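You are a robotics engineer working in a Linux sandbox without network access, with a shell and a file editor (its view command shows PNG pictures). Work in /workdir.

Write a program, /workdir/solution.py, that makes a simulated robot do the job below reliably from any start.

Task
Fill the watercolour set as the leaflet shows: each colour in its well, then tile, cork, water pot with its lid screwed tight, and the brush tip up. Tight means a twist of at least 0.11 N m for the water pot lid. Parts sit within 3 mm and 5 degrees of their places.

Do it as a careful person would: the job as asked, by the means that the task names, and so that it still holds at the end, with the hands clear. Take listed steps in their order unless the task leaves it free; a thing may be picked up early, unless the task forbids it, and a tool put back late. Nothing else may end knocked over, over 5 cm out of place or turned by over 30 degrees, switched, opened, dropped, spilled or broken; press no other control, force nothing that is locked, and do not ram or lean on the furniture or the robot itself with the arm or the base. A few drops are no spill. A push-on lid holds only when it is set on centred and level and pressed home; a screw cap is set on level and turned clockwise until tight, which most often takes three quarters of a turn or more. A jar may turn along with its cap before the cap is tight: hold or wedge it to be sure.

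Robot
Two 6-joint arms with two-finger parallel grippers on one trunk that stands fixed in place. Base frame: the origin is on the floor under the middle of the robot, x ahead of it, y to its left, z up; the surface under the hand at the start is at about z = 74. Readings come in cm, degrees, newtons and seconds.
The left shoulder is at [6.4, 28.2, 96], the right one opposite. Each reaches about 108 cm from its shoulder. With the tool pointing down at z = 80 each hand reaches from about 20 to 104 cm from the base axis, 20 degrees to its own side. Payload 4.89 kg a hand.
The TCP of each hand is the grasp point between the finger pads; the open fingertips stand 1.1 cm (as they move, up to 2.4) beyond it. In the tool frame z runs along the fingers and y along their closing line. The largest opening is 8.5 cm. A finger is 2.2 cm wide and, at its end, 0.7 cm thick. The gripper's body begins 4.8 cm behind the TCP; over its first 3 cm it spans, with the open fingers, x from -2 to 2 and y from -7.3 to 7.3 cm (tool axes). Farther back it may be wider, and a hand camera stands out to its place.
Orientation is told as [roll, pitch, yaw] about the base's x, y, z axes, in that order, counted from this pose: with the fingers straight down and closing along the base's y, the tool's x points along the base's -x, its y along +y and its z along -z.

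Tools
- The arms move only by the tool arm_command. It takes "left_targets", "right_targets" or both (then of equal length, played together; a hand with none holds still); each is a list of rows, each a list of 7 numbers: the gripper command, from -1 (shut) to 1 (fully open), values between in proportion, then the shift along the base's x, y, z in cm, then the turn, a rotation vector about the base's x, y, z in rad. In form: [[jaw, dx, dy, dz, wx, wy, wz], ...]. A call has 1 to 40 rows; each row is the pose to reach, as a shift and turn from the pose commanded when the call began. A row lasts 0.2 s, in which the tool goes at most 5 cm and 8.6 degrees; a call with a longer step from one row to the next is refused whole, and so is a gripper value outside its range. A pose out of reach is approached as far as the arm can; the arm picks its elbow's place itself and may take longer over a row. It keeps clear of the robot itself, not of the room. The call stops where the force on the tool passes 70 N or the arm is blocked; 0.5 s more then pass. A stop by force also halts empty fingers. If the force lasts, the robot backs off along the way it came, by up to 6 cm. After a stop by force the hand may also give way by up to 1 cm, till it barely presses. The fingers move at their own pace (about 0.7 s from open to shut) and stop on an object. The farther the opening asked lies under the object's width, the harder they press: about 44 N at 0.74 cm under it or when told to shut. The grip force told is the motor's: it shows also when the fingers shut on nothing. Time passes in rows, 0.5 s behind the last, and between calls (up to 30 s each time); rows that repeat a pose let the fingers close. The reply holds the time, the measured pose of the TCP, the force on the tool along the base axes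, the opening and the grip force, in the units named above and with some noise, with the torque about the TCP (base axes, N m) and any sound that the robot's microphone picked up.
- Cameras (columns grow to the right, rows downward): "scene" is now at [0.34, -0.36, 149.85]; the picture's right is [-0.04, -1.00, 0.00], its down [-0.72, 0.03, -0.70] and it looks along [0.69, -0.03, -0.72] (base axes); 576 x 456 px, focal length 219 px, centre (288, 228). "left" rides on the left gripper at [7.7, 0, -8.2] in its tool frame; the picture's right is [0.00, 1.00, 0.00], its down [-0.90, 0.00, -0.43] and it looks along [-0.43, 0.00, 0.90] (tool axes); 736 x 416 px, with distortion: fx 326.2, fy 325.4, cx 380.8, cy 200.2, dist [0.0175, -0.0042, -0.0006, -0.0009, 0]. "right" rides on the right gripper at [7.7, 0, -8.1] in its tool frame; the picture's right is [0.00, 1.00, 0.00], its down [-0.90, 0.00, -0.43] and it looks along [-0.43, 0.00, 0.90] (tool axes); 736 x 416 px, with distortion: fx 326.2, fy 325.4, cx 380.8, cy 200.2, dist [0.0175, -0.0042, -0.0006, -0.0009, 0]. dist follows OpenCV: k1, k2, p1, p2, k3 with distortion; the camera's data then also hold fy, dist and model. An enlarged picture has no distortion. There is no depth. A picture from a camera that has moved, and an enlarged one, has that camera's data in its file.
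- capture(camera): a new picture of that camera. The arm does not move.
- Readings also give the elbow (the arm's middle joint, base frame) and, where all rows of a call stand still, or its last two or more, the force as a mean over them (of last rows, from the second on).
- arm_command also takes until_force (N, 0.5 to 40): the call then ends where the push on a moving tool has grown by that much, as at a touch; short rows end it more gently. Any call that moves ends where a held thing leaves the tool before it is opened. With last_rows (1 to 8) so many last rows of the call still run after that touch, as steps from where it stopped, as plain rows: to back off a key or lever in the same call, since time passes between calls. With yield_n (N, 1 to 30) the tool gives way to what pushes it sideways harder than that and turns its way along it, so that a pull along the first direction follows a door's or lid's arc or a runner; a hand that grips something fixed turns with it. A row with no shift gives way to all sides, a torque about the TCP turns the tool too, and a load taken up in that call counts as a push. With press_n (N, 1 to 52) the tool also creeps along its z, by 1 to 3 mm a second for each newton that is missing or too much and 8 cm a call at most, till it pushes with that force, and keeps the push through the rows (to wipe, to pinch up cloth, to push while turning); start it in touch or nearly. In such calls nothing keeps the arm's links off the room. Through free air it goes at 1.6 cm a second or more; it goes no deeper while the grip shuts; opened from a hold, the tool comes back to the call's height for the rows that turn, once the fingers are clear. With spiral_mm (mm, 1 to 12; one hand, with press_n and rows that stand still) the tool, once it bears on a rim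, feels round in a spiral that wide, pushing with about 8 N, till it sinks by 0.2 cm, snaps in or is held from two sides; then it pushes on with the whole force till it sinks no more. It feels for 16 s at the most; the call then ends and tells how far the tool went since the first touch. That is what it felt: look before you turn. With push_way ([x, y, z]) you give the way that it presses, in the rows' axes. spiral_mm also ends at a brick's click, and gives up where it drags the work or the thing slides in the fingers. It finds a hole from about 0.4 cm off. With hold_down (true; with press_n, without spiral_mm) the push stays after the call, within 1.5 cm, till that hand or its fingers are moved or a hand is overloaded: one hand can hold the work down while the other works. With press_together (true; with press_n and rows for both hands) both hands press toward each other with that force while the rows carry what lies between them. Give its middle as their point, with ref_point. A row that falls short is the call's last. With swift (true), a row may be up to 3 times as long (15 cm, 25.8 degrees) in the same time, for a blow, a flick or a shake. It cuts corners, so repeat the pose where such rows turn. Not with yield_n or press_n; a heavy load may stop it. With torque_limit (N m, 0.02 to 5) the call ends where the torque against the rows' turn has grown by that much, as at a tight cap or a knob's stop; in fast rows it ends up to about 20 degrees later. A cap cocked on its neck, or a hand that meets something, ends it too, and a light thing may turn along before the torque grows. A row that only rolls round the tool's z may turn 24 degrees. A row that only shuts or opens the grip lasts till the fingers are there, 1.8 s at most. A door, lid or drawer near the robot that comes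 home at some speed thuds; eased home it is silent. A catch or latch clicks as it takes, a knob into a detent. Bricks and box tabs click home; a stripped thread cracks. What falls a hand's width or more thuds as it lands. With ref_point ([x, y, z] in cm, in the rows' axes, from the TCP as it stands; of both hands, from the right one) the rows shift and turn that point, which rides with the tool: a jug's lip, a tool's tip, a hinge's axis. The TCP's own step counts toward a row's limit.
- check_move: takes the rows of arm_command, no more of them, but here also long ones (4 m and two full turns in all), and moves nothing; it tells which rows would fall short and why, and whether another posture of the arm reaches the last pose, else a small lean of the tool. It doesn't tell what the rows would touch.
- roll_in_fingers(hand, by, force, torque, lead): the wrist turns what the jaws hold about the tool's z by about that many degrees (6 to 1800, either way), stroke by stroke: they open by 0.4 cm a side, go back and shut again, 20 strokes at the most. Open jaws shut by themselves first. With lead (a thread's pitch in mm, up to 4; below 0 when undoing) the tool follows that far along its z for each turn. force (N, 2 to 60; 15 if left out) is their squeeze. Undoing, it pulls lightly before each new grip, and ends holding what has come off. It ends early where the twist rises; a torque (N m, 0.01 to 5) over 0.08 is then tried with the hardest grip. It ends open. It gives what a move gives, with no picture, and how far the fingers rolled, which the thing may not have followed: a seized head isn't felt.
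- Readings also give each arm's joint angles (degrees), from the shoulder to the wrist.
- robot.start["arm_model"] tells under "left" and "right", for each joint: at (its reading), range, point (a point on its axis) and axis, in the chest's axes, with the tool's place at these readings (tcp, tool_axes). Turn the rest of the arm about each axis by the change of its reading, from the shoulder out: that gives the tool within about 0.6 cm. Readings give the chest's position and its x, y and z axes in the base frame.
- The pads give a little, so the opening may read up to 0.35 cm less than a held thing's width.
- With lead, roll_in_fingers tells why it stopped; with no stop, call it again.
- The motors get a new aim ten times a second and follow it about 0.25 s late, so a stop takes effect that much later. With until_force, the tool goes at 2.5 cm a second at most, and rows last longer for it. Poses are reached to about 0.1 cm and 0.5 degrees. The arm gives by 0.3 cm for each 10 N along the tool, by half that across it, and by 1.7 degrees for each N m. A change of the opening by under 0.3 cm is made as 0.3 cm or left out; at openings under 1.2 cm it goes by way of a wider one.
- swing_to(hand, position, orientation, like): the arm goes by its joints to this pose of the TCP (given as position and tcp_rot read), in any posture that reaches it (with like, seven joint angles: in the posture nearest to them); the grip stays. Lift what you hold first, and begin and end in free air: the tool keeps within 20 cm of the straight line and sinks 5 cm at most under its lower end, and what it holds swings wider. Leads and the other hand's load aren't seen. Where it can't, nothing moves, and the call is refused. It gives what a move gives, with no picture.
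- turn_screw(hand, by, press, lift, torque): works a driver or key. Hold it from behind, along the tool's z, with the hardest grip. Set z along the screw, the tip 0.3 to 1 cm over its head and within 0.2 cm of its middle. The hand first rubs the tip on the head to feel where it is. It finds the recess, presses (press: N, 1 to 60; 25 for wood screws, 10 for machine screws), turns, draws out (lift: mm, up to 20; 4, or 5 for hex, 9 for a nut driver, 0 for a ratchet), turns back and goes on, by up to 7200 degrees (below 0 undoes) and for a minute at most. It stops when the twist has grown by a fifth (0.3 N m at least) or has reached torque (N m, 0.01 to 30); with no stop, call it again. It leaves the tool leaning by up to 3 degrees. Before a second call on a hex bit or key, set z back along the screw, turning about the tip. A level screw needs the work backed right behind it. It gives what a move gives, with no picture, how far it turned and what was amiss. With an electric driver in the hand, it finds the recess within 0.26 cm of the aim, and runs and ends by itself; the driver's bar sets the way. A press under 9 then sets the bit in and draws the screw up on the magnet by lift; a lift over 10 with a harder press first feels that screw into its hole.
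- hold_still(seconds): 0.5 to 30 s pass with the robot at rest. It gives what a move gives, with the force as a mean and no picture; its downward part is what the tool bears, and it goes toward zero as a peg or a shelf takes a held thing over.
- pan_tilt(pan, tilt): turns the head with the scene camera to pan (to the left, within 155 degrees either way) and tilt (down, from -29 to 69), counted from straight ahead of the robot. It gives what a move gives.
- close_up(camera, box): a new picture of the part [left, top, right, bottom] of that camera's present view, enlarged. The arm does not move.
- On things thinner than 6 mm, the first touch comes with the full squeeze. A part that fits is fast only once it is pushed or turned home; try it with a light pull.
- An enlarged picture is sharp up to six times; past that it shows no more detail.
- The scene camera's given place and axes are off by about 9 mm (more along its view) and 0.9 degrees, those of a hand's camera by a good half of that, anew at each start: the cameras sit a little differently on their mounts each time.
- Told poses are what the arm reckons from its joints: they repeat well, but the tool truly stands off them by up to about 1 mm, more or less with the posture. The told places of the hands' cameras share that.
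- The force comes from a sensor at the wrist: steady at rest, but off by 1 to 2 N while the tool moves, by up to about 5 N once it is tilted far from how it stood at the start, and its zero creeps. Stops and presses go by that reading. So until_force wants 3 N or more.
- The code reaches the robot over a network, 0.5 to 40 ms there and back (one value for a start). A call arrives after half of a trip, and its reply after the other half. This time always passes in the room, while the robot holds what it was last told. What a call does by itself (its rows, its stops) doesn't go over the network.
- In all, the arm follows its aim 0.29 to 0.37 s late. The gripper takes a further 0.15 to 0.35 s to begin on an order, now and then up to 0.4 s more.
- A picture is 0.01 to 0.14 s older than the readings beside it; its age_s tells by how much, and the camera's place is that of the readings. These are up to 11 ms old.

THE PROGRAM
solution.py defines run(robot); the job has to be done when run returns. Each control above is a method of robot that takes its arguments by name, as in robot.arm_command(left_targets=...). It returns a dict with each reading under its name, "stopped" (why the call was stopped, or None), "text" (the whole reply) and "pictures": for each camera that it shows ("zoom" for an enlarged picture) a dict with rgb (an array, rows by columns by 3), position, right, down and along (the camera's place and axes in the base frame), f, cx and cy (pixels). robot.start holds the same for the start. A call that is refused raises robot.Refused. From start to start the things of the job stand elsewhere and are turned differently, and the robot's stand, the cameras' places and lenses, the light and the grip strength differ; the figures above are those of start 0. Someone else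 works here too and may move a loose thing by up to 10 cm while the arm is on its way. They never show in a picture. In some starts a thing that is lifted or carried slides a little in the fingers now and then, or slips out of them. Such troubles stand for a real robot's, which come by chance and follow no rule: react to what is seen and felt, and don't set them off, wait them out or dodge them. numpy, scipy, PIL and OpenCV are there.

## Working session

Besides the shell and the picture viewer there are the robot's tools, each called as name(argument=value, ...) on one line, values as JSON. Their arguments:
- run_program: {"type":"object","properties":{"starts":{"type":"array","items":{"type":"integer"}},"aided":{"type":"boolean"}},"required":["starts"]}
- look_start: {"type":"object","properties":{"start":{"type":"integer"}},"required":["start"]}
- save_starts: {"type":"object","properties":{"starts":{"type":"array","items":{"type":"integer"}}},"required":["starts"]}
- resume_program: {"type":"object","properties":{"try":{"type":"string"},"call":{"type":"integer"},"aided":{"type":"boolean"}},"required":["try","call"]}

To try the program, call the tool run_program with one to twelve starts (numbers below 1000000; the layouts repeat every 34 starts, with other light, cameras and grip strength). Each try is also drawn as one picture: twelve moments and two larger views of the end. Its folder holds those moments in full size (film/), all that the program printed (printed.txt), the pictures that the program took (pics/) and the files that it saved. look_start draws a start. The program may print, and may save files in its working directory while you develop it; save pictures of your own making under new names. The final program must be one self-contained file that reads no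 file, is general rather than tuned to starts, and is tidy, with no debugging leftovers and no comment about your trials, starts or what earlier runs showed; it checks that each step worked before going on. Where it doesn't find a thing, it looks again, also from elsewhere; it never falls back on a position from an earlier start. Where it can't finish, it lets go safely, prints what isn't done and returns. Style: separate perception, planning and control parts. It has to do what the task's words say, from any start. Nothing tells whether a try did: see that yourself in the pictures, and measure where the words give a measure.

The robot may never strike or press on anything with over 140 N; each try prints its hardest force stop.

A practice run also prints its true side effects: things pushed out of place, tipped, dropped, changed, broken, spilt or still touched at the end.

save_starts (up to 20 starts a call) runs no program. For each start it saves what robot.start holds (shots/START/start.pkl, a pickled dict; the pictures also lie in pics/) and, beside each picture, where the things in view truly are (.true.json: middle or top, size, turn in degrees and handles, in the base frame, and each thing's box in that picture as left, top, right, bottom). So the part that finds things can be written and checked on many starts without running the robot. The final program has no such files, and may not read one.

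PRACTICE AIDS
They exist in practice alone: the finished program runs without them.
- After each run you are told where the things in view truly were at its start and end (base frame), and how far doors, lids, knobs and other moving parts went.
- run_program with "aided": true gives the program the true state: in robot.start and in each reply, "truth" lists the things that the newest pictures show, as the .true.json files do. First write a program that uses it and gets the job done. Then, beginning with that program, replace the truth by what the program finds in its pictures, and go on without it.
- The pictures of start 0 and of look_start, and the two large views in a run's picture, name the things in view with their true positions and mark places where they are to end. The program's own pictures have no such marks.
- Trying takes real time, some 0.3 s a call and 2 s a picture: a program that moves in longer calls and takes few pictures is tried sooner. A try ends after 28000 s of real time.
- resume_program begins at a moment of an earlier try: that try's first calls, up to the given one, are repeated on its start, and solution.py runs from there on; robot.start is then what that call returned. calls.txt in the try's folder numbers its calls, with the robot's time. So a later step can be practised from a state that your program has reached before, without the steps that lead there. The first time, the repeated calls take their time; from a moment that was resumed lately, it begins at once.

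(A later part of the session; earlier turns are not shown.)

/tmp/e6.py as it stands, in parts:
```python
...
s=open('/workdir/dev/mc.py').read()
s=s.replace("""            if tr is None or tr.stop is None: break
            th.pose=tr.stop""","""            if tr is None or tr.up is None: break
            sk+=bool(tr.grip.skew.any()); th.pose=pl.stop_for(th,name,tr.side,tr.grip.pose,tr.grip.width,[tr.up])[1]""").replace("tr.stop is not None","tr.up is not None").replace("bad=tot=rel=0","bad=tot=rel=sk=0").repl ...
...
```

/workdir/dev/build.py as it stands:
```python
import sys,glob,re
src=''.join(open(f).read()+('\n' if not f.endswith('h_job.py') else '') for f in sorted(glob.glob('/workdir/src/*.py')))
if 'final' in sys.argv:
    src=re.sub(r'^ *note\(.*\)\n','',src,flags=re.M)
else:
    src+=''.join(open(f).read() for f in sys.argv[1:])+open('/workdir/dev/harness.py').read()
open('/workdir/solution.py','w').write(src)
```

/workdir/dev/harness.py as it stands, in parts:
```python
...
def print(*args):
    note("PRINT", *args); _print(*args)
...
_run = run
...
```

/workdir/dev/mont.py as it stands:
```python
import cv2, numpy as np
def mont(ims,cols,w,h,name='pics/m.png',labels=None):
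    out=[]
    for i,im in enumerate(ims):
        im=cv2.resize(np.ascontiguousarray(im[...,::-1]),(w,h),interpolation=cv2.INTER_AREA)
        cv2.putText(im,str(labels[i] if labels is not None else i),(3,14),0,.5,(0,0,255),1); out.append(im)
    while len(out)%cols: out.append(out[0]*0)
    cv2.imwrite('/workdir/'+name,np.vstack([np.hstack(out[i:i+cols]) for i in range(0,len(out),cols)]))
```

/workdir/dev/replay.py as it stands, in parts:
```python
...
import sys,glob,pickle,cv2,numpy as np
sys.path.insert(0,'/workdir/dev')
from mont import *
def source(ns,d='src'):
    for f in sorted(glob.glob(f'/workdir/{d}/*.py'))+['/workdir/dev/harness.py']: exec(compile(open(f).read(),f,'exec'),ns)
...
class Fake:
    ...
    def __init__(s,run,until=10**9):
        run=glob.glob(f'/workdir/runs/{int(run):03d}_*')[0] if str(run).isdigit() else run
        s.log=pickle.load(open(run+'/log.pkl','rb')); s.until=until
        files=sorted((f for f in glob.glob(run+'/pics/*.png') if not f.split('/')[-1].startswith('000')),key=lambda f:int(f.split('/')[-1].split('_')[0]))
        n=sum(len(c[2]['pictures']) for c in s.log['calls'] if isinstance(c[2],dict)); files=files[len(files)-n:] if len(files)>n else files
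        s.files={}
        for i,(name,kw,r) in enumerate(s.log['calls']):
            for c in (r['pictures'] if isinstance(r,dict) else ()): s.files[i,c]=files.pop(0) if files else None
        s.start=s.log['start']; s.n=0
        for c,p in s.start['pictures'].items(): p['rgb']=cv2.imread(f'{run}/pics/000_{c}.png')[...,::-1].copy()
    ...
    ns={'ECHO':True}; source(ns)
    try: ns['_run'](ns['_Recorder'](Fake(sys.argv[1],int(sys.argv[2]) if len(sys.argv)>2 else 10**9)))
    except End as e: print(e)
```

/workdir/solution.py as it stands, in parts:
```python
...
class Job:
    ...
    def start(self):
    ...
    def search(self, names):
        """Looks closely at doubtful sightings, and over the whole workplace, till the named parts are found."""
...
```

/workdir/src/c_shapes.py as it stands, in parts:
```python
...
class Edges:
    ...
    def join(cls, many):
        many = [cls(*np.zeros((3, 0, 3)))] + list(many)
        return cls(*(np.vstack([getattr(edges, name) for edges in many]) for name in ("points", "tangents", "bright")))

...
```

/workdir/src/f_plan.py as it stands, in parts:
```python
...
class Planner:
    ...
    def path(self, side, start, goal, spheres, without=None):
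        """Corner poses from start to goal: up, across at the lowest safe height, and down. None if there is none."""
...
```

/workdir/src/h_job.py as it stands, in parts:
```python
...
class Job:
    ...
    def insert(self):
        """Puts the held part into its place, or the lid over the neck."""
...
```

run_program(starts=[4043,2019,137,2008])

```text
start 4043: the program ran to its end; ended at 652 s after 337 calls; force stops 0; side effects: none; picture: runs/045_start4043/film.png
truly, at the start (base frame, cm): pan holder middle [74.6, -12.0, 76.0], turned -90.0 degrees; yellow paint pan middle [64.7, -37.0, 75.7], turned 128.0 degrees; orange paint pan middle [92.1, 19.1, 75.7], turned 124.0 degrees; red paint pan middle [84.6, -49.9, 75.7], turned -27.0 degrees; pink paint pan middle [51.7, 0.9, 74.8], turned 6.0 degrees; purple paint pan middle [51.5, -33.0, 74.8], turned 16.0 degrees; blue paint pan middle [69.3, 24.0, 75.7], turned 179.0 degrees; teal paint pan middle [88.1, -2.5, 75.7], turned -38.0 degrees; green paint pan middle [56.6, -26.4, 74.8], turned -115.0 degrees; brown paint pan middle [74.8, 19.3, 75.7], turned 19.0 degrees; beige paint pan middle [73.8, -54.7, 74.8], turned -9.0 degrees; grey paint pan middle [90.6, -25.7, 75.7], turned -179.0 degrees; black paint pan middle [64.5, 13.0, 75.7], turned -25.0 degrees; mixing tile middle [82.5, 23.1, 75.7], turned 88.0 degrees; cork dabbing block middle [86.7, 10.8, 76.0], turned 91.0 degrees; square water pot middle [94.7, -44.9, 76.7], turned 117.0 degrees
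truly, at the end (base frame, cm): pan holder middle [74.6, -11.9, 76.0], turned -90.0 degrees; yellow paint pan middle [81.1, -1.0, 77.2], turned 90.0 degrees; orange paint pan middle [81.0, -5.3, 77.2], turned 90.0 degrees; red paint pan middle [81.1, -9.7, 77.2], turned -90.0 degrees; pink paint pan middle [81.1, -14.1, 77.2], turned -90.0 degrees; purple paint pan middle [81.1, -18.5, 77.2], turned 90.0 degrees; blue paint pan middle [81.1, -22.9, 77.2], turned 90.0 degrees; teal paint pan middle [75.4, -1.0, 77.2], turned -90.0 degrees; green paint pan middle [75.5, -5.3, 77.2], turned -90.0 degrees; brown paint pan middle [75.5, -9.7, 77.2], turned 90.0 degrees; beige paint pan middle [75.5, -14.1, 77.2], turned 90.0 degrees; grey paint pan middle [75.5, -18.5, 77.2], turned 91.0 degrees; black paint pan middle [75.4, -23.0, 77.2], turned -90.0 degrees; mixing tile middle [69.0, -3.7, 77.2], turned 90.0 degrees; cork dabbing block middle [69.0, -12.1, 77.5], turned 90.0 degrees; square water pot middle [69.0, -18.5, 78.4], turned 89.0 degrees
The set is filled.
real 450 cpu 40

start 2019: the program ran to its end; ended at 748 s after 377 calls; force stops 0; side effects: none; picture: runs/045_start2019/film.png
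truly, at the start (base frame, cm): pan holder middle [79.6, -22.0, 76.0], turned -90.0 degrees; yellow paint pan middle [60.8, -45.6, 74.8], turned 64.0 degrees; orange paint pan middle [80.5, 20.8, 74.8], turned 14.0 degrees; red paint pan middle [88.8, -65.0, 74.8], turned -7.0 degrees; pink paint pan middle [69.9, -1.3, 75.7], turned 40.0 degrees; purple paint pan middle [75.1, -53.6, 75.7], turned -3.0 degrees; blue paint pan middle [72.5, 5.9, 75.7], turned 67.0 degrees; teal paint pan middle [87.8, 1.3, 75.7], turned 179.0 degrees; green paint pan middle [68.8, -49.2, 75.7], turned -144.0 degrees; brown paint pan middle [79.6, -0.3, 75.7], turned 157.0 degrees; beige paint pan middle [88.1, -54.6, 75.7], turned -153.0 degrees; grey paint pan middle [93.9, -32.4, 75.7], turned 176.0 degrees; black paint pan middle [66.7, 10.8, 75.3], turned 0.0 degrees; mixing tile middle [91.0, 12.4, 75.7], turned -39.0 degrees; cork dabbing block middle [94.0, -4.4, 76.0], turned -80.0 degrees; square water pot middle [100.5, -55.5, 76.6], turned 95.0 degrees
truly, at the end (base frame, cm): pan holder middle [79.7, -21.9, 76.0], turned -90.0 degrees; yellow paint pan middle [86.1, -11.0, 77.2], turned 90.0 degrees; orange paint pan middle [86.1, -15.4, 77.2], turned 90.0 degrees; red paint pan middle [86.0, -19.7, 77.2], turned 90.0 degrees; pink paint pan middle [86.0, -24.1, 77.2], turned 90.0 degrees; purple paint pan middle [86.0, -28.5, 77.2], turned 90.0 degrees; blue paint pan middle [86.1, -32.9, 77.2], turned 90.0 degrees; teal paint pan middle [80.4, -11.0, 77.2], turned 90.0 degrees; green paint pan middle [80.4, -15.3, 77.2], turned -90.0 degrees; brown paint pan middle [80.4, -19.7, 77.2], turned 90.0 degrees; beige paint pan middle [80.4, -24.1, 77.2], turned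 -90.0 degrees; grey paint pan middle [80.4, -28.5, 77.2], turned 90.0 degrees; black paint pan middle [80.5, -32.9, 77.2], turned -90.0 degrees; mixing tile middle [74.0, -13.8, 77.2], turned -90.0 degrees; cork dabbing block middle [74.0, -22.1, 77.5], turned -90.0 degrees; square water pot middle [74.1, -28.5, 78.4], turned 89.0 degrees
The set is filled.
real 505 cpu 54

start 137: the program ran to its end; ended at 695 s after 367 calls; force stops 0; side effects: none; picture: runs/045_start137/film.png
truly, at the start (base frame, cm): pan holder middle [79.6, -12.0, 76.0], turned -90.0 degrees; yellow paint pan middle [59.3, -23.5, 74.8], turned 144.0 degrees; orange paint pan middle [83.3, 22.2, 75.7], turned -116.0 degrees; red paint pan middle [82.7, -44.0, 75.7], turned -127.0 degrees; pink paint pan middle [66.1, -14.2, 75.3], turned 21.0 degrees; purple paint pan middle [59.8, -37.0, 74.8], turned 145.0 degrees; blue paint pan middle [72.8, 27.1, 75.7], turned -87.0 degrees; teal paint pan middle [94.2, 1.1, 75.7], turned 95.0 degrees; green paint pan middle [61.1, -30.6, 74.8], turned -91.0 degrees; brown paint pan middle [83.1, 30.5, 74.8], turned -127.0 degrees; beige paint pan middle [92.3, -53.2, 75.2], turned -94.0 degrees; grey paint pan middle [85.4, -30.4, 75.7], turned 8.0 degrees; black paint pan middle [72.6, 13.2, 75.7], turned 114.0 degrees; mixing tile middle [96.9, 21.5, 75.7], turned -110.0 degrees; cork dabbing block middle [89.2, 8.4, 76.0], turned 175.0 degrees; square water pot middle [84.2, -53.9, 76.5], turned -92.0 degrees
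truly, at the end (base frame, cm): pan holder middle [79.6, -11.9, 76.0], turned -90.0 degrees; yellow paint pan middle [86.1, -1.0, 77.2], turned 90.0 degrees; orange paint pan middle [86.0, -5.4, 77.2], turned -90.0 degrees; red paint pan middle [86.1, -9.8, 77.2], turned -90.0 degrees; pink paint pan middle [86.0, -14.1, 77.2], turned 90.0 degrees; purple paint pan middle [86.0, -18.5, 77.2], turned 90.0 degrees; blue paint pan middle [86.0, -23.0, 77.2], turned -90.0 degrees; teal paint pan middle [80.4, -0.9, 77.2], turned 90.0 degrees; green paint pan middle [80.4, -5.4, 77.2], turned -90.0 degrees; brown paint pan middle [80.4, -9.7, 77.2], turned -90.0 degrees; beige paint pan middle [80.4, -14.1, 77.2], turned -90.0 degrees; grey paint pan middle [80.4, -18.5, 77.2], turned 90.0 degrees; black paint pan middle [80.4, -23.0, 77.2], turned 90.0 degrees; mixing tile middle [74.0, -3.7, 77.2], turned 90.0 degrees; cork dabbing block middle [74.0, -12.2, 77.5], turned 90.0 degrees; square water pot middle [74.0, -18.5, 78.4], turned -91.0 degrees
tile: the part isn't where it was measured; looking again
The set is filled.
real 490 cpu 59

start 2008: the program ran to its end; ended at 763 s after 393 calls; force stops 0; side effects: none; picture: runs/045_start2008/film.png
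truly, at the start (base frame, cm): pan holder middle [74.6, -17.0, 76.0], turned -90.0 degrees; yellow paint pan middle [61.5, -30.8, 75.3], turned -8.0 degrees; orange paint pan middle [86.0, 7.3, 75.7], turned -112.0 degrees; red paint pan middle [92.8, -51.9, 75.7], turned 73.0 degrees; pink paint pan middle [61.8, 7.0, 75.4], turned -78.0 degrees; purple paint pan middle [64.0, -44.8, 75.7], turned 46.0 degrees; blue paint pan middle [61.3, 14.0, 75.3], turned -98.0 degrees; teal paint pan middle [81.3, 1.4, 75.7], turned 15.0 degrees; green paint pan middle [51.2, -38.8, 74.8], turned 130.0 degrees; brown paint pan middle [94.9, 8.7, 75.2], turned -175.0 degrees; beige paint pan middle [85.8, -59.3, 74.8], turned -72.0 degrees; grey paint pan middle [88.7, -35.6, 75.7], turned -132.0 degrees; black paint pan middle [72.4, 24.4, 75.3], turned 57.0 degrees; mixing tile middle [89.7, 16.7, 75.7], turned 173.0 degrees; cork dabbing block middle [89.9, -5.8, 76.0], turned 48.0 degrees; square water pot middle [76.9, -59.2, 76.6], turned -32.0 degrees
truly, at the end (base frame, cm): pan holder middle [74.6, -17.0, 76.0], turned -90.0 degrees; yellow paint pan middle [81.1, -6.0, 77.2], turned 90.0 degrees; orange paint pan middle [81.0, -10.4, 77.2], turned -90.0 degrees; red paint pan middle [81.0, -14.8, 77.2], turned 90.0 degrees; pink paint pan middle [81.0, -19.2, 77.2], turned -90.0 degrees; purple paint pan middle [81.0, -23.6, 77.2], turned 90.0 degrees; blue paint pan middle [81.0, -27.9, 77.2], turned -90.0 degrees; teal paint pan middle [75.5, -6.0, 77.2], turned -90.0 degrees; green paint pan middle [75.4, -10.4, 77.2], turned 90.0 degrees; brown paint pan middle [75.4, -14.8, 77.2], turned 90.0 degrees; beige paint pan middle [75.5, -19.1, 77.2], turned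 90.0 degrees; grey paint pan middle [75.5, -23.6, 77.2], turned -90.0 degrees; black paint pan middle [75.4, -28.0, 77.2], turned 90.0 degrees; mixing tile middle [69.0, -8.8, 77.2], turned 90.0 degrees; cork dabbing block middle [69.0, -17.1, 77.5], turned 90.0 degrees; square water pot middle [69.0, -23.6, 78.4], turned -1.0 degrees
The set is filled.
real 504 cpu 51
```

```bash
cd /workdir && cp -r src src_bak_045 && cat > dev/t61.py <<'EOF'
"replay with degraded pictures: python3 dev/t61.py RUNDIR mode..."
import sys; sys.path.insert(0,'/workdir/dev')
from replay import *
rng=np.random.default_rng(0)
def degrade(im,mode):
    x=im.astype(np.float32)/255
    k,v=mode[0],float(mode[1:])
    if k=='c': x=x*np.array([v,1,1/v],np.float32)
    if k=='g': x=x*np.array([1,v,1],np.float32)
    if k=='b': x=cv2.GaussianBlur(x,(0,0),v)
    if k=='n': x=x+rng.normal(0,v,x.shape)
    if k=='e': x=x*v
    return (np.clip(x,0,1)*255+.5).astype(np.uint8)
class Bad(Fake):
    def reply(s,i):
        r=Fake.reply(s,i)
        for p in r['pictures'].values(): p['rgb']=degrade(p['rgb'],s.mode)
        return r
for mode in sys.argv[2:]:
    ns={}; source(ns); said=[]
    ns['print']=lambda *a: said.append(' '.join(map(str,a)))
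    f=Bad(sys.argv[1]); f.mode=mode
    try: ns['_run'](ns['_Recorder'](f)); end='done'
    except End as e: end=str(e)
    print(sys.argv[1][-9:],mode,end,'of',len(f.log['calls']),said[:2],flush=True)
    if end!='done': print('      '+'\n      '.join(l[:230] for l in ns['_OUT'][-4:]),flush=True)
EOF
(python3 dev/t61.py runs/045_start2008 e1 c1.2 c0.8 g1.15 g0.87 b1.2 n0.03 e1.3 e0.55 > /tmp/a.txt 2>&1 &  python3 dev/t61.py runs/045_start2019 e1 c1.2 c0.8 g1.15 g0.87 b1.2 n0.03 e1.3 e0.55 > /tmp/b.txt 2>&1; wait); cat /tmp/a.txt /tmp/b.txt
```

```text
start2008 e1 done of 393 ['The set is filled.']
start2008 c1.2 diverged at 38: arm_command for close_up of 393 ["the hand didn't arrive (None); starting again"]
      35: gains {'scene': array([0.73461592, 0.97860594, 1.28677814]), 'right': array([0.87330874, 0.97838045, 1.14831081]), 'left': array([0.82760133, 0.97136301, 1.20103566])}
      35: holder [74.65 -16.98 77.18] 0.03 board [78.16 -17.00 74.98] 0.02
      35: seen [[pink pan(61.97,7.02,75.47 h-166 t21) 1.00 1.77] [yellow pan(61.60,-30.78,75.36 h-96 t24) 0.96 4.45] [blue pan(61.39,14.05,75.44 h-9 t18) 0.93 3.60] [purple pan(64.09,-44.80,75.69 h-44 t3) 0.89 2.55] [red pan(92.90,-52.0
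      35: dropped [[tile(99.43,-62.82,75.43 h90 t5) 0.75] [pan(78.46,0.98,76.28 h-86 t24) 0.59] [tile(91.00,6.30,78.50 h129 t35) 0.55]] explained 0 0
start2008 c0.8 diverged at 43: arm_command for close_up of 393 ["the hand didn't arrive (None); starting again"]
      35: seen [[pink pan(61.91,7.01,75.55 h-166 t21) 0.99 1.68] [yellow pan(61.64,-30.81,75.30 h-96 t24) 0.97 4.06] [blue pan(61.39,14.05,75.43 h-9 t17) 0.92 2.42] [purple pan(64.07,-44.80,75.71 h-43 t2) 0.90 0.86] [brown pan(95.27,8.7
      35: dropped [[pan(89.97,-20.90,77.34 h79 t90) 0.66]] explained 0 0
      40: inspect pan(85.81,-59.27,74.82 h-162 t1) [0.94 0.95] pan(85.82,-59.20,74.82 h18 t1)
      40: colours [[1 beige] [43 brown]]
start2008 g1.15 diverged at 57: arm_command for close_up of 393 ["the hand didn't arrive (None); starting again"]
      45: colours [[2 brown] [36 red]]
      50: inspect pan(51.16,-38.74,74.89 h-139 t2) [0.98 0.99] pan(51.19,-38.71,74.78 h-140 t0)
      50: colours [[1 green] [62 beige]]
      54: inspect pan(79.32,-61.76,75.33 h164 t18) [0.73] pan(77.92,-60.08,74.73 h57 t23)
start2008 g0.87 diverged at 140: arm_command for close_up of 393 ["pink: the hand didn't arrive (None); looking again"]
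      135:   text arm_command stopped in row 18 (right hand): the force on the tool changed by as much as was asked; the commanded pose now lies on the row's line, as far along as the tool got
      135: down [-0.20 -0.70 0.60] [0.3 0.2 1.7mm -0.1 0.1 0.2d]
      138: holder [0.89] [0.3 0.1 0.1mm 0.1 -0.2 -0.1d]
      138: seated purple 0.90 0.89 [-0.1 -0.6 0.1mm 0.0 0.0 0.1d] [0.1 -0.6 0.9mm 0.2 -1.5 0.1d]
start2008 b1.2 diverged at 38: arm_command for close_up of 393 ["the hand didn't arrive (None); starting again"]
      35: gains {'scene': array([0.89196346, 1.00564523, 1.10239131]), 'right': array([1.04038407, 0.99069026, 0.96892567]), 'left': array([0.97462138, 0.99723626, 1.02814235])}
      35: holder [74.65 -16.98 77.18] 0.04 board [78.19 -16.99 74.98] 0.05
      35: seen [[pink pan(61.98,7.02,75.50 h-166 t24) 0.78 4.96] [teal pan(80.89,1.47,76.12 h-72 t8) 0.71 4.12] [brown pan(95.90,8.74,74.91 h91 t16) 0.62 3.16] [purple pan(64.09,-44.73,75.74 h-41 t4) 0.62 2.81] [beige pan(85.70,-59.19,7
      35: dropped [] explained 0 0
start2008 n0.03 diverged at 38: arm_command for close_up of 393 ["the hand didn't arrive (None); starting again"]
      35: gains {'scene': array([0.89305886, 1.00774642, 1.09919472]), 'right': array([1.04065484, 0.99187183, 0.96747333]), 'left': array([0.97522594, 0.99725684, 1.02751721])}
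      35: holder [74.65 -16.98 77.18] 0.03 board [78.16 -17.00 74.98] 0.00
      35: seen [[pink pan(61.98,7.03,75.46 h-166 t21) 0.99 1.88] [yellow pan(61.64,-30.81,75.29 h-97 t24) 0.94 4.05] [blue pan(61.41,14.05,75.41 h-9 t17) 0.91 2.60] [purple pan(64.07,-44.78,75.72 h-44 t3) 0.88 0.77] [teal pan(81.25,1.41
      35: dropped [[pan(78.48,0.99,76.27 h-86 t24) 0.63] [pan(91.66,-3.34,76.63 h85 t94) 0.55]] explained 0 0
start2008 e1.3 diverged at 48: arm_command for close_up of 393 ["the hand didn't arrive (None); starting again"]
      40: inspect pan(85.73,-59.22,74.89 h-162 t1) [0.95 0.92] pan(85.82,-59.20,74.82 h-162 t1)
      40: colours [[1 beige] [40 orange]]
      45: inspect pan(95.51,8.79,75.05 h95 t21) [0.82 0.98] pan(94.97,8.70,75.26 h95 t27)
      45: colours [[5 brown] [19 red]]
start2008 e0.55 diverged at 43: arm_command for close_up of 393 ["the hand didn't arrive (None); starting again"]
      35: seen [[pink pan(61.92,7.01,75.54 h-166 t21) 0.99 1.82] [yellow pan(61.73,-30.85,75.19 h-96 t24) 0.96 4.00] [blue pan(61.39,14.05,75.43 h-9 t17) 0.92 2.51] [purple pan(64.08,-44.79,75.71 h-43 t3) 0.88 0.84] [red pan(92.86,-51.9
      35: dropped [[tile(91.11,6.31,78.43 h129 t34) 0.58]] explained 0 0
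      40: inspect pan(85.77,-59.25,74.86 h-163 t1) [0.92 0.93] pan(85.82,-59.20,74.82 h18 t1)
      40: colours [[1 beige] [44 brown]]
start2019 e1 done of 377 ['The set is filled.']
start2019 c1.2 diverged at 42: arm_command for close_up of 377 ["red: the hand didn't arrive (None); looking again"]
      35: seen [[black pan(66.72,10.86,75.41 h-87 t31) 0.97 2.56] [blue pan(72.57,5.98,75.65 h-22 t1) 0.94 1.26] [red pan(88.82,-65.04,74.73 h-97 t5) 0.90 1.50] [yellow pan(60.73,-45.63,74.79 h153 t2) 0.89 0.86] [grey pan(93.96,-32.50,7
      35: dropped [[pan(90.82,-31.86,76.16 h-108 t17) 0.70] [pan(104.36,-57.11,75.37 h-25 t20) 0.60]] explained 0 0
      40: inspect pan(87.78,-54.42,75.82 h-65 t5) [1.00 0.97] pan(88.16,-54.57,75.77 h-62 t0)
      40: colours [[1 beige] [41 brown]]
start2019 c0.8 diverged at 42: arm_command for close_up of 377 ["the hand didn't arrive (None); starting again"]
      35: seen [[black pan(66.69,10.86,75.44 h-86 t31) 0.96 3.41] [blue pan(72.59,5.97,75.64 h-22 t1) 0.93 3.03] [grey pan(93.89,-32.51,75.67 h-96 t3) 0.90 2.24] [red pan(88.82,-65.05,74.73 h-97 t6) 0.89 1.49] [purple pan(75.10,-53.58,7
      35: dropped [[pan(90.90,-31.88,76.10 h-107 t17) 0.71] [pan(104.38,-57.15,75.34 h-27 t20) 0.60] [tile(91.67,-11.63,78.21 h-99 t91) 0.64]] explained 0 0
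      40: inspect pan(87.95,-54.57,75.63 h-62 t2) [1.00 0.98] pan(88.16,-54.58,75.77 h118 t0)
      40: colours [[2 beige] [35 brown]]
start2019 g1.15 diverged at 38: arm_command for close_up of 377 ["the hand didn't arrive (None); starting again"]
      35: gains {'scene': array([1.09428811, 0.90833259, 0.9973793 ]), 'right': array([1.15766956, 0.9029974 , 0.93933304]), 'left': array([1.09123672, 0.90927783, 0.99948544])}
      35: holder [79.61 -21.99 77.12] -0.04 board [83.10 -21.98 74.92] -0.09
      35: seen [[black pan(66.82,10.86,75.28 h-89 t31) 0.96 2.57] [blue pan(72.60,5.98,75.62 h-22 t1) 0.96 1.58] [grey pan(93.95,-32.53,75.62 h-97 t3) 0.92 2.01] [red pan(88.82,-65.04,74.73 h-97 t6) 0.88 1.58] [purple pan(75.09,-53.58,7
      35: dropped [[pan(90.92,-31.88,76.08 h-107 t17) 0.72] [pan(104.63,-56.67,75.33 h115 t21) 0.60] [tile(91.65,-11.64,78.22 h-99 t91) 0.64] [pan(100.76,-53.89,76.32 h142 t107) 0.56]] explained 0 0
start2019 g0.87 diverged at 42: arm_command for close_up of 377 ["the hand didn't arrive (None); starting again"]
      35: seen [[black pan(66.84,10.86,75.27 h-89 t31) 0.95 2.39] [red pan(88.72,-64.98,74.81 h-97 t6) 0.89 1.40] [blue pan(72.55,5.98,75.66 h-22 t1) 0.88 1.21] [yellow pan(60.69,-45.61,74.83 h-27 t1) 0.86 1.02] [orange pan(80.47,20.77,
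      35: dropped [[pan(90.74,-31.85,76.23 h-108 t17) 0.65] [pan(104.33,-57.13,75.37 h-26 t20) 0.61] [tile(91.70,-11.83,78.18 h-97 t90) 0.62] [pan(100.78,-53.91,76.33 h142 t107) 0.57]] explained 0 0
      40: inspect pan(87.66,-54.40,75.86 h-62 t3) [1.00 0.97] pan(88.16,-54.58,75.77 h118 t0)
      40: colours [[1 beige] [39 brown]]
start2019 b1.2 diverged at 38: arm_command for close_up of 377 ["the hand didn't arrive (None); starting again"]
      35: gains {'scene': array([1.05003887, 0.99674558, 0.95321554]), 'right': array([1.1067499 , 0.99356891, 0.89968119]), 'left': array([1.04337877, 0.99981331, 0.95680792])}
      35: holder [79.61 -21.99 77.12] -0.04 board [83.12 -21.99 74.92] -0.06
      35: seen [[yellow pan(60.78,-45.63,74.77 h-28 t2) 0.83 2.70] [orange pan(80.44,20.76,74.82 h-75 t1) 0.82 3.60] [purple pan(74.89,-53.39,75.84 h-94 t6) 0.73 3.57] [red pan(88.71,-64.94,74.83 h-97 t6) 0.70 2.84] [grey pan(93.66,-32.
      35: dropped [] explained 0 0
start2019 n0.03 diverged at 38: arm_command for close_up of 377 ["the hand didn't arrive (None); starting again"]
      35: gains {'scene': array([1.04649211, 1.00105356, 0.95245433]), 'right': array([1.10628136, 0.99476351, 0.89895513]), 'left': array([1.04294441, 0.99905757, 0.95799802])}
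      35: holder [79.61 -21.99 77.12] -0.05 board [83.11 -21.98 74.92] -0.10
      35: seen [[black pan(66.83,10.85,75.28 h-89 t30) 0.96 2.38] [blue pan(72.57,5.97,75.65 h-23 t1) 0.92 1.07] [grey pan(93.88,-32.51,75.68 h-97 t3) 0.92 1.96] [red pan(88.81,-65.01,74.73 h-97 t5) 0.90 1.20] [green pan(68.76,-49.15,75
      35: dropped [[pan(90.91,-31.91,76.09 h-104 t16) 0.69] [pan(105.91,-75.76,74.99 h166 t1) 0.59] [cork(76.82,19.70,76.45 h12 t91) 0.59] [pan(65.59,-46.00,76.30 h-151 t87) 0.56]] explained 0 0
start2019 e1.3 diverged at 46: arm_command for close_up of 377 ["red: the hand didn't arrive (None); looking again"]
      40: inspect pan(87.94,-54.56,75.64 h-62 t2) [1.00 0.99] pan(88.16,-54.58,75.76 h117 t0)
      40: colours [[2 beige] [46 brown]]
      44: inspect pan(79.54,-0.28,75.71 h-114 t1) [0.98 1.00] pan(79.71,-0.26,75.62 h67 t1)
      44: colours [[3 brown] [23 red]]
start2019 e0.55 diverged at 46: arm_command for close_up of 377 ["red: the hand didn't arrive (None); looking again"]
      40: inspect pan(88.02,-54.43,75.72 h-60 t3) [1.00 0.97] pan(88.16,-54.57,75.77 h-62 t0)
      40: colours [[1 beige] [39 brown]]
      44: inspect pan(79.57,-0.28,75.68 h-114 t1) [1.00 0.99] pan(79.71,-0.26,75.62 h67 t1)
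      44: colours [[1 brown] [35 red]]
```

```bash
cd /workdir && head -20 dev/harness.py && cat > dev/x11.py <<'EOF'


class _Worse:
    "stress: degrades every picture"
    MODES = ['b0.9', 'n0.025', 'e1.25', 'e0.6', 'c1.2', 'c0.82', 'g1.12', 'g0.9']
    def __init__(self, robot):
        import os, re
        self._r = robot; self.Refused = robot.Refused; self.start = robot.start
        found = re.search(r'start(\d+)', os.getcwd())
        self.mode = self.MODES[(int(found.group(1)) if found else int(robot.start['pictures']['scene']['rgb'].sum())) % 8]
        self.rng = np.random.default_rng(0)
        print('MODE', self.mode, os.getcwd())
    def degrade(self, im):
        x = im.astype(np.float32) / 255
        k, v = self.mode[0], float(self.mode[1:])
        if k == 'c': x = x * np.array([v, 1, 1 / v], np.float32)
        if k == 'g': x = x * np.array([1, v, 1], np.float32)
        if k == 'b': x = cv2.GaussianBlur(x, (0, 0), v)
        if k == 'n': x = x + self.rng.normal(0, v, x.shape)
        if k == 'e': x = x * v
        return (np.clip(x, 0, 1) * 255 + .5).astype(np.uint8)
    def __getattr__(self, name):
        def call(**kw):
            reply = getattr(self._r, name)(**kw)
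            for p in reply['pictures'].values(): p['rgb'] = self.degrade(p['rgb'])
            return reply
        return call


def experiment(robot):
    _run(_Worse(robot))
EOF
python3 dev/build.py dev/x11.py
```

```text
# ---- development harness (not part of the final program) ----
import pickle, time, traceback
_LOG = dict(calls=[], notes=[])
_OUT = []
Rig.force = lambda self, side: np.array(self.readings[side + '_contact_force'])
_KIND = {id(v): k for k, v in dict(pan=PAN, tile=TILE, cork=CORK, pot=POT, lid=LID, brush=BRUSH).items()}
def _fmt(a):
    if isinstance(a, Thing):
        m = middle_of(a.shape, a.pose)
        return f"{_KIND[id(a.shape)]}({m[0]:.2f},{m[1]:.2f},{m[2]:.2f} h{heading(a.pose):.0f} t{angle_between(a.pose[:3,2],Z):.0f})"
    if isinstance(a, np.ndarray):
        if a.shape == (4, 4):
            return f"<{a[0,3]:.1f},{a[1,3]:.1f},{a[2,3]:.1f} h{heading(a):.0f} z{a[:3,2].round(2).tolist()}>"
        if a.shape == (6,):
            return "[" + " ".join(f"{x*10:.1f}" for x in a[:3]) + "mm " + " ".join(f"{x:.1f}" for x in np.degrees(a[3:])) + "d]"
        return "[" + " ".join(f"{x:.2f}" for x in a.ravel()) + "]"
    if isinstance(a, (list, tuple)):
        return "[" + " ".join(_fmt(x) for x in a) + "]"
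    if isinstance(a, (float, np.floating)):
```

run_program(starts=[5000,5001,5002,5003,5004,5005,5006,5007])

```text
start 5000: the program ran to its end; ended at 748 s after 391 calls; force stops 0; side effects: none; picture: runs/046_start5000/film.png
truly, at the start (base frame, cm): pan holder middle [74.6, -17.0, 76.0], turned -90.0 degrees; yellow paint pan middle [61.5, -30.8, 75.3], turned -8.0 degrees; orange paint pan middle [86.0, 7.3, 75.7], turned -112.0 degrees; red paint pan middle [92.8, -51.9, 75.7], turned 73.0 degrees; pink paint pan middle [61.8, 7.0, 75.4], turned -78.0 degrees; purple paint pan middle [64.0, -44.8, 75.7], turned 46.0 degrees; blue paint pan middle [61.3, 14.0, 75.3], turned -98.0 degrees; teal paint pan middle [81.3, 1.4, 75.7], turned 15.0 degrees; green paint pan middle [51.2, -38.8, 74.8], turned 130.0 degrees; brown paint pan middle [94.9, 8.7, 75.2], turned -175.0 degrees; beige paint pan middle [85.8, -59.3, 74.8], turned -72.0 degrees; grey paint pan middle [88.7, -35.6, 75.7], turned -132.0 degrees; black paint pan middle [72.4, 24.4, 75.3], turned 57.0 degrees; mixing tile middle [89.7, 16.7, 75.7], turned 173.0 degrees; cork dabbing block middle [89.9, -5.8, 76.0], turned 48.0 degrees; square water pot middle [76.9, -59.2, 76.6], turned -32.0 degrees
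truly, at the end (base frame, cm): pan holder middle [74.7, -17.0, 76.0], turned -90.0 degrees; yellow paint pan middle [81.1, -6.0, 77.2], turned 90.0 degrees; orange paint pan middle [81.1, -10.3, 77.2], turned -90.0 degrees; red paint pan middle [81.1, -14.7, 77.2], turned 90.0 degrees; pink paint pan middle [81.0, -19.2, 77.2], turned -90.0 degrees; purple paint pan middle [81.1, -23.5, 77.2], turned 90.0 degrees; blue paint pan middle [81.1, -28.0, 77.2], turned -90.0 degrees; teal paint pan middle [75.5, -6.0, 77.2], turned -90.0 degrees; green paint pan middle [75.5, -10.4, 77.2], turned 90.0 degrees; brown paint pan middle [75.4, -14.8, 77.2], turned 90.0 degrees; beige paint pan middle [75.5, -19.2, 77.2], turned -90.0 degrees; grey paint pan middle [75.5, -23.6, 77.2], turned -90.0 degrees; black paint pan middle [75.4, -28.0, 77.2], turned -90.0 degrees; mixing tile middle [69.1, -8.8, 77.2], turned 90.0 degrees; cork dabbing block middle [69.1, -17.2, 77.5], turned 90.0 degrees; square water pot middle [69.1, -23.6, 78.4], turned -1.0 degrees
MODE b0.9 /workdir/runs/046_start5000
The set is filled.
real 501 cpu 42

start 5001: the program ran to its end; ended at 688 s after 371 calls; force stops 0; side effects: none; picture: runs/046_start5001/film.png
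truly, at the start (base frame, cm): pan holder middle [74.6, -17.0, 76.0], turned -90.0 degrees; yellow paint pan middle [52.6, -51.0, 74.8], turned -52.0 degrees; orange paint pan middle [76.1, 21.4, 75.7], turned 90.0 degrees; red paint pan middle [86.2, -58.2, 75.2], turned 96.0 degrees; pink paint pan middle [54.5, -7.5, 74.8], turned -169.0 degrees; purple paint pan middle [64.9, -52.7, 75.7], turned -36.0 degrees; blue paint pan middle [57.8, 12.1, 74.8], turned 43.0 degrees; teal paint pan middle [81.3, 5.8, 75.7], turned -105.0 degrees; green paint pan middle [61.2, -39.7, 75.2], turned 178.0 degrees; brown paint pan middle [86.7, 22.1, 75.7], turned -142.0 degrees; beige paint pan middle [77.6, -59.6, 74.8], turned 88.0 degrees; grey paint pan middle [84.0, -35.2, 75.7], turned 143.0 degrees; black paint pan middle [68.2, 14.6, 75.7], turned 86.0 degrees; mixing tile middle [94.8, 13.8, 75.5], turned 105.0 degrees; cork dabbing block middle [88.5, 3.0, 76.0], turned 142.0 degrees; square water pot middle [76.9, -50.7, 76.9], turned -79.0 degrees
truly, at the end (base frame, cm): pan holder middle [74.7, -17.0, 76.0], turned -90.0 degrees; yellow paint pan middle [81.1, -5.9, 77.2], turned -90.0 degrees; orange paint pan middle [81.1, -10.4, 77.2], turned 90.0 degrees; red paint pan middle [81.1, -14.8, 77.2], turned -90.0 degrees; pink paint pan middle [81.1, -19.1, 77.2], turned 90.0 degrees; purple paint pan middle [81.1, -23.5, 77.2], turned -90.0 degrees; blue paint pan middle [81.2, -28.0, 77.2], turned 90.0 degrees; teal paint pan middle [75.4, -5.9, 77.2], turned -90.0 degrees; green paint pan middle [75.5, -10.4, 77.2], turned -90.0 degrees; brown paint pan middle [75.5, -14.8, 77.2], turned -90.0 degrees; beige paint pan middle [75.5, -19.2, 77.2],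 turned 90.0 degrees; grey paint pan middle [75.5, -23.6, 77.2], turned 90.0 degrees; black paint pan middle [75.5, -27.9, 77.2], turned 90.0 degrees; mixing tile middle [69.1, -8.8, 77.2], turned 90.0 degrees; cork dabbing block middle [69.1, -17.2, 77.5], turned 90.0 degrees; square water pot middle [69.1, -23.6, 78.4], turned -91.0 degrees
MODE n0.025 /workdir/runs/046_start5001
orange: the part isn't where it was measured; looking again
The set is filled.
real 482 cpu 30

start 5002: the program ran to its end; ended at 818 s after 566 calls; force stops 0; side effects: none; picture: runs/046_start5002/film.png
truly, at the start (base frame, cm): pan holder middle [79.6, -12.0, 76.0], turned -90.0 degrees; yellow paint pan middle [74.4, -43.7, 75.7], turned -136.0 degrees; orange paint pan middle [99.4, 14.7, 75.4], turned 133.0 degrees; red paint pan middle [90.8, -50.6, 75.7], turned -90.0 degrees; pink paint pan middle [72.6, 8.0, 75.7], turned -94.0 degrees; purple paint pan middle [71.0, -49.3, 75.7], turned 94.0 degrees; blue paint pan middle [68.8, 26.8, 75.7], turned 156.0 degrees; teal paint pan middle [80.6, 8.0, 75.7], turned -94.0 degrees; green paint pan middle [57.2, -25.9, 74.8], turned -15.0 degrees; brown paint pan middle [84.5, 14.1, 75.7], turned 108.0 degrees; beige paint pan middle [80.5, -50.4, 75.7], turned -128.0 degrees; grey paint pan middle [93.0, -27.6, 75.7], turned -135.0 degrees; black paint pan middle [58.8, 13.6, 74.8], turned 166.0 degrees; mixing tile middle [93.3, 26.4, 75.7], turned -102.0 degrees; cork dabbing block middle [94.4, -1.2, 76.0], turned -55.0 degrees; square water pot middle [88.1, -37.3, 76.9], turned 26.0 degrees
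truly, at the end (base frame, cm): pan holder middle [79.6, -12.0, 76.0], turned -90.0 degrees; yellow paint pan middle [74.4, -43.7, 75.7], turned -136.0 degrees; orange paint pan middle [99.4, 14.7, 75.4], turned 133.0 degrees; red paint pan middle [61.2, -8.0, 74.8], turned -90.0 degrees; pink paint pan middle [72.6, 8.0, 75.7], turned -94.0 degrees; purple paint pan middle [71.0, -49.3, 75.7], turned 94.0 degrees; blue paint pan middle [68.8, 26.8, 75.7], turned 156.0 degrees; teal paint pan middle [80.6, 8.0, 75.7], turned -94.0 degrees; green paint pan middle [57.2, -25.9, 74.8], turned -15.0 degrees; brown paint pan middle [84.5, 14.1, 75.7], turned 108.0 degrees; beige paint pan middle [80.5, -50.4, 75.7], turned -128.0 degrees; grey paint pan middle [93.0, -27.6, 75.7], turned -135.0 degrees; black paint pan middle [58.8, 13.6, 74.8], turned 166.0 degrees; mixing tile middle [93.3, 26.4, 75.7], turned -102.0 degrees; cork dabbing block middle [94.4, -1.2, 76.0], turned -55.0 degrees; square water pot middle [88.1, -37.3, 76.9], turned 26.0 degrees
MODE e1.25 /workdir/runs/046_start5002
the hand didn't arrive (stopped in row 5 (right hand): the arm was blocked (forearm on something outside); the commanded pose is now the measured one); starting again
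red: the part isn't where it was seen; looking again
red: the part isn't where it was seen; looking again
red: the holder isn't where it was; looking again
red: the holder isn't where it was; looking again
red: the holder isn't where it was; looking again
red: the holder isn't where it was; looking again
red: the holder isn't where it was; looking again
red: the part isn't where it was measured; looking again
red: the holder isn't where it was; looking again
red: the holder isn't where it was; looking again
red: the holder isn't where it was; looking again
red: the holder isn't where it was; looking again
red: the holder isn't where it was; looking again
red: the holder isn't where it was; looking again
red: the holder isn't where it was; looking again
Giving up: red doesn't get into its place
Not done: red, orange, yellow, blue, purple, pink, brown, green, teal, black, grey, beige, tile, cork, pot, lid, brush
real 567 cpu 108

start 5003: the program ran to its end; ended at 776 s after 399 calls; force stops 0; side effects: none; picture: runs/046_start5003/film.png
truly, at the start (base frame, cm): pan holder middle [79.6, -12.0, 76.0], turned -90.0 degrees; yellow paint pan middle [58.0, -38.1, 74.8], turned 83.0 degrees; orange paint pan middle [82.2, 25.2, 75.7], turned -131.0 degrees; pink paint pan middle [61.6, -8.1, 74.8], turned -3.0 degrees; purple paint pan middle [58.1, -29.0, 74.8], turned -174.0 degrees; blue paint pan middle [66.3, 17.3, 74.8], turned -180.0 degrees; teal paint pan middle [80.6, 8.0, 75.7], turned -94.0 degrees; green paint pan middle [71.6, -43.1, 75.7], turned 39.0 degrees; brown paint pan middle [89.2, 20.9, 75.7], turned -9.0 degrees; beige paint pan middle [78.6, -51.7, 75.7], turned -173.0 degrees; grey paint pan middle [84.8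, -30.6, 75.7], turned 53.0 degrees; black paint pan middle [74.1, 26.2, 75.7], turned -19.0 degrees; mixing tile middle [92.0, 11.7, 75.7], turned -129.0 degrees; cork dabbing block middle [96.6, 2.5, 76.0], turned -13.0 degrees; square water pot middle [100.5, -48.7, 76.6], turned 169.0 degrees; pocket brush middle [94.9, -12.7, 76.4], turned 0.0 degrees
truly, at the end (base frame, cm): pan holder middle [79.7, -12.2, 76.0], turned -89.0 degrees; yellow paint pan middle [86.0, -1.2, 77.2], turned 91.0 degrees; orange paint pan middle [86.1, -5.6, 77.2], turned -89.0 degrees; red paint pan middle [86.1, -10.0, 77.2], turned 91.0 degrees; pink paint pan middle [86.1, -14.4, 77.2], turned -89.0 degrees; purple paint pan middle [86.2, -18.8, 77.2], turned -89.0 degrees; blue paint pan middle [86.2, -23.1, 77.2], turned -89.0 degrees; teal paint pan middle [80.4, -1.2, 77.2], turned -89.0 degrees; green paint pan middle [80.4, -5.7, 77.2], turned 91.0 degrees; brown paint pan middle [80.5, -10.0, 77.2], turned -90.0 degrees; beige paint pan middle [80.5, -14.4, 77.2], turned -89.0 degrees; grey paint pan middle [80.6, -18.9, 77.2], turned 91.0 degrees; black paint pan middle [80.6, -23.2, 77.2], turned -89.0 degrees; mixing tile middle [74.0, -4.1, 77.2], turned 91.0 degrees; cork dabbing block middle [74.1, -12.5, 77.5], turned -89.0 degrees; square water pot middle [74.2, -18.9, 78.4], turned 179.0 degrees
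MODE e0.6 /workdir/runs/046_start5003
pink: the part isn't where it was measured; looking again
The set is filled.
real 533 cpu 45

start 5004: the program ran to its end; ended at 648 s after 351 calls; force stops 0; side effects: none; picture: runs/046_start5004/film.png
truly, at the start (base frame, cm): pan holder middle [69.6, -17.0, 76.0], turned -90.0 degrees; yellow paint pan middle [51.6, -49.8, 74.8], turned -76.0 degrees; orange paint pan middle [74.1, 9.1, 75.7], turned -97.0 degrees; red paint pan middle [78.0, -47.3, 75.7], turned 30.0 degrees; pink paint pan middle [52.0, -12.6, 74.8], turned -130.0 degrees; purple paint pan middle [56.1, -43.5, 75.3], turned -93.0 degrees; blue paint pan middle [50.0, 9.6, 74.8], turned -68.0 degrees; teal paint pan middle [75.0, 4.1, 75.7], turned 106.0 degrees; green paint pan middle [62.6, -39.9, 75.7], turned -40.0 degrees; brown paint pan middle [78.0, 21.9, 75.7], turned -77.0 degrees; beige paint pan middle [72.8, -46.7, 75.7], turned 179.0 degrees; grey paint pan middle [82.9, -6.2, 75.7], turned 124.0 degrees; black paint pan middle [68.1, 12.0, 75.7], turned 125.0 degrees; mixing tile middle [84.7, 13.4, 75.7], turned -15.0 degrees; cork dabbing block middle [84.2, 1.4, 76.0], turned 6.0 degrees; square water pot middle [81.1, -54.4, 76.9], turned -105.0 degrees
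truly, at the end (base frame, cm): pan holder middle [69.7, -17.0, 76.0], turned -90.0 degrees; yellow paint pan middle [76.1, -6.0, 77.2], turned -90.0 degrees; orange paint pan middle [76.1, -10.3, 77.2], turned -90.0 degrees; red paint pan middle [76.1, -14.8, 77.2], turned 90.0 degrees; pink paint pan middle [76.1, -19.2, 77.2], turned -90.0 degrees; purple paint pan middle [76.0, -23.5, 77.2], turned -90.0 degrees; blue paint pan middle [76.0, -28.0, 77.2], turned -90.0 degrees; teal paint pan middle [70.5, -6.0, 77.2], turned 90.0 degrees; green paint pan middle [70.5, -10.4, 77.2], turned -90.0 degrees; brown paint pan middle [70.4, -14.8, 77.2], turned -90.0 degrees; beige paint pan middle [70.5, -19.2, 77.2], turned -90.0 degrees; grey paint pan middle [70.4, -23.6, 77.2], turned 90.0 degrees; black paint pan middle [70.4, -28.0, 77.2], turned 90.0 degrees; mixing tile middle [64.0, -8.8, 77.2], turned -90.0 degrees; cork dabbing block middle [64.0, -17.2, 77.5], turned -90.0 degrees; square water pot middle [64.1, -23.6, 78.4], turned -91.0 degrees
MODE c1.2 /workdir/runs/046_start5004
orange: the part isn't where it was measured; looking again
The set is filled.
real 460 cpu 36

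start 5005: the program ran to its end; ended at 671 s after 345 calls; force stops 0; side effects: none; picture: runs/046_start5005/film.png
truly, at the start (base frame, cm): pan holder middle [74.6, -12.0, 76.0], turned -90.0 degrees; yellow paint pan middle [51.1, -26.7, 74.8], turned -130.0 degrees; orange paint pan middle [89.8, 14.2, 75.7], turned -160.0 degrees; red paint pan middle [83.4, -37.8, 75.7], turned -25.0 degrees; pink paint pan middle [61.8, 12.0, 75.4], turned 155.0 degrees; purple paint pan middle [61.1, -44.5, 75.3], turned 25.0 degrees; blue paint pan middle [65.9, 25.9, 75.7], turned -59.0 degrees; teal paint pan middle [77.0, 9.9, 75.7], turned 159.0 degrees; green paint pan middle [69.6, -44.0, 75.7], turned 93.0 degrees; brown paint pan middle [94.6, 20.4, 75.4], turned -52.0 degrees; beige paint pan middle [61.0, -53.1, 74.8], turned 9.0 degrees; grey paint pan middle [91.4, -31.5, 75.7], turned -20.0 degrees; black paint pan middle [61.4, 19.4, 75.2], turned -176.0 degrees; mixing tile middle [87.1, 26.0, 75.7], turned -101.0 degrees; cork dabbing block middle [88.9, 3.4, 76.0], turned 111.0 degrees; square water pot middle [94.4, -41.7, 76.8], turned 149.0 degrees
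truly, at the end (base frame, cm): pan holder middle [74.7, -12.0, 76.0], turned -90.0 degrees; yellow paint pan middle [81.0, -1.0, 77.2], turned -90.0 degrees; orange paint pan middle [81.0, -5.4, 77.2], turned -90.0 degrees; red paint pan middle [81.1, -9.8, 77.2], turned -90.0 degrees; pink paint pan middle [81.1, -14.2, 77.2], turned 90.0 degrees; purple paint pan middle [81.1, -18.6, 77.2], turned 90.0 degrees; blue paint pan middle [81.1, -23.0, 77.2], turned -90.0 degrees; teal paint pan middle [75.5, -1.0, 77.2], turned 90.0 degrees; green paint pan middle [75.5, -5.4, 77.2], turned 90.0 degrees; brown paint pan middle [75.4, -9.8, 77.2], turned 90.0 degrees; beige paint pan middle [75.5, -14.2, 77.2], turned 90.0 degrees; grey paint pan middle [75.5, -18.6, 77.2], turned -90.0 degrees; black paint pan middle [75.5, -23.0, 77.2], turned 90.0 degrees; mixing tile middle [69.0, -3.8, 77.2], turned 90.0 degrees; cork dabbing block middle [69.0, -12.2, 77.5], turned 90.0 degrees; square water pot middle [69.1, -18.6, 78.4], turned 180.0 degrees
MODE c0.82 /workdir/runs/046_start5005
The set is filled.
real 460 cpu 29

start 5006: the program ran to its end; ended at 728 s after 380 calls; force stops 0; side effects: none; picture: runs/046_start5006/film.png
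truly, at the start (base frame, cm): pan holder middle [74.6, -17.0, 76.0], turned -90.0 degrees; yellow paint pan middle [60.7, -54.0, 75.3], turned -3.0 degrees; orange paint pan middle [94.7, 11.2, 75.4], turned -145.0 degrees; red paint pan middle [75.6, -59.7, 74.8], turned -50.0 degrees; pink paint pan middle [56.3, -6.5, 74.8], turned -123.0 degrees; purple paint pan middle [55.1, -37.1, 74.8], turned -26.0 degrees; blue paint pan middle [64.9, 17.0, 75.7], turned 62.0 degrees; teal paint pan middle [91.0, 0.9, 75.7], turned 20.0 degrees; green paint pan middle [64.1, -37.7, 75.7], turned 59.0 degrees; brown paint pan middle [79.5, 9.7, 75.7], turned -101.0 degrees; beige paint pan middle [83.6, -51.3, 75.7], turned 6.0 degrees; grey paint pan middle [75.6, -37.0, 75.7], turned -91.0 degrees; black paint pan middle [67.6, 10.5, 75.7], turned -95.0 degrees; mixing tile middle [80.3, 17.9, 75.7], turned 96.0 degrees; cork dabbing block middle [90.2, -6.2, 76.0], turned 62.0 degrees; square water pot middle [76.6, -50.4, 76.9], turned -162.0 degrees
truly, at the end (base frame, cm): pan holder middle [74.6, -17.2, 76.0], turned -90.0 degrees; yellow paint pan middle [81.0, -6.1, 77.2], turned -90.0 degrees; orange paint pan middle [80.9, -10.5, 77.2], turned -90.0 degrees; red paint pan middle [81.0, -15.0, 77.2], turned -90.0 degrees; pink paint pan middle [81.0, -19.3, 77.2], turned -90.0 degrees; purple paint pan middle [81.0, -23.7, 77.2], turned -90.0 degrees; blue paint pan middle [81.1, -28.1, 77.2], turned 90.0 degrees; teal paint pan middle [75.3, -6.2, 77.2], turned 90.0 degrees; green paint pan middle [75.4, -10.6, 77.2], turned 90.0 degrees; brown paint pan middle [75.4, -15.0, 77.2], turned -89.0 degrees; beige paint pan middle [75.4, -19.4, 77.2], turned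 90.0 degrees; grey paint pan middle [75.4, -23.8, 77.2], turned -89.0 degrees; black paint pan middle [75.4, -28.2, 77.2], turned -89.0 degrees; mixing tile middle [69.0, -9.1, 77.2], turned 90.0 degrees; cork dabbing block middle [69.0, -17.4, 77.5], turned 90.0 degrees; square water pot middle [69.0, -23.8, 78.4], turned 179.0 degrees
MODE g1.12 /workdir/runs/046_start5006
pot: the part isn't where it was measured; looking again
The set is filled.
real 523 cpu 37

start 5007: the program ran to its end; ended at 681 s after 358 calls; force stops 0; side effects: none; picture: runs/046_start5007/film.png
truly, at the start (base frame, cm): pan holder middle [69.6, -12.0, 76.0], turned -90.0 degrees; yellow paint pan middle [57.7, -49.5, 75.7], turned -169.0 degrees; orange paint pan middle [69.8, 21.3, 75.7], turned -50.0 degrees; red paint pan middle [74.2, -42.5, 75.7], turned -163.0 degrees; pink paint pan middle [55.8, -4.7, 75.3], turned 42.0 degrees; purple paint pan middle [51.5, -26.7, 74.8], turned 21.0 degrees; blue paint pan middle [55.5, 21.5, 75.3], turned 177.0 degrees; teal paint pan middle [70.5, 5.8, 75.7], turned 176.0 degrees; green paint pan middle [62.0, -30.4, 75.7], turned 150.0 degrees; brown paint pan middle [89.8, 22.2, 75.3], turned 93.0 degrees; beige paint pan middle [76.4, -49.0, 75.7], turned -99.0 degrees; grey paint pan middle [83.8, -27.3, 75.7], turned -90.0 degrees; black paint pan middle [51.8, 17.2, 74.8], turned 48.0 degrees; mixing tile middle [82.3, 13.0, 75.7], turned -122.0 degrees; cork dabbing block middle [85.5, -0.4, 76.0], turned -119.0 degrees; square water pot middle [83.3, -50.4, 76.9], turned -141.0 degrees
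truly, at the end (base frame, cm): pan holder middle [69.5, -12.1, 76.0], turned -90.0 degrees; yellow paint pan middle [76.0, -1.0, 77.2], turned -90.0 degrees; orange paint pan middle [76.0, -5.4, 77.2], turned -90.0 degrees; red paint pan middle [75.9, -9.8, 77.2], turned -90.0 degrees; pink paint pan middle [75.9, -14.2, 77.2], turned 90.0 degrees; purple paint pan middle [75.9, -18.6, 77.2], turned 90.0 degrees; blue paint pan middle [75.9, -23.1, 77.2], turned -90.0 degrees; teal paint pan middle [70.3, -1.0, 77.2], turned 90.0 degrees; green paint pan middle [70.3, -5.4, 77.2], turned 90.0 degrees; brown paint pan middle [70.3, -9.8, 77.2], turned 90.0 degrees; beige paint pan middle [70.3, -14.3, 77.2], turned -90.0 degrees; grey paint pan middle [70.4, -18.6, 77.2], turned -90.0 degrees; black paint pan middle [70.4, -23.0, 77.2], turned 91.0 degrees; mixing tile middle [63.9, -3.9, 77.2], turned 90.0 degrees; cork dabbing block middle [63.9, -12.2, 77.5], turned -90.0 degrees; square water pot middle [63.9, -18.7, 78.4], turned -91.0 degrees
MODE g0.9 /workdir/runs/046_start5007
The set is filled.
real 464 cpu 34
```

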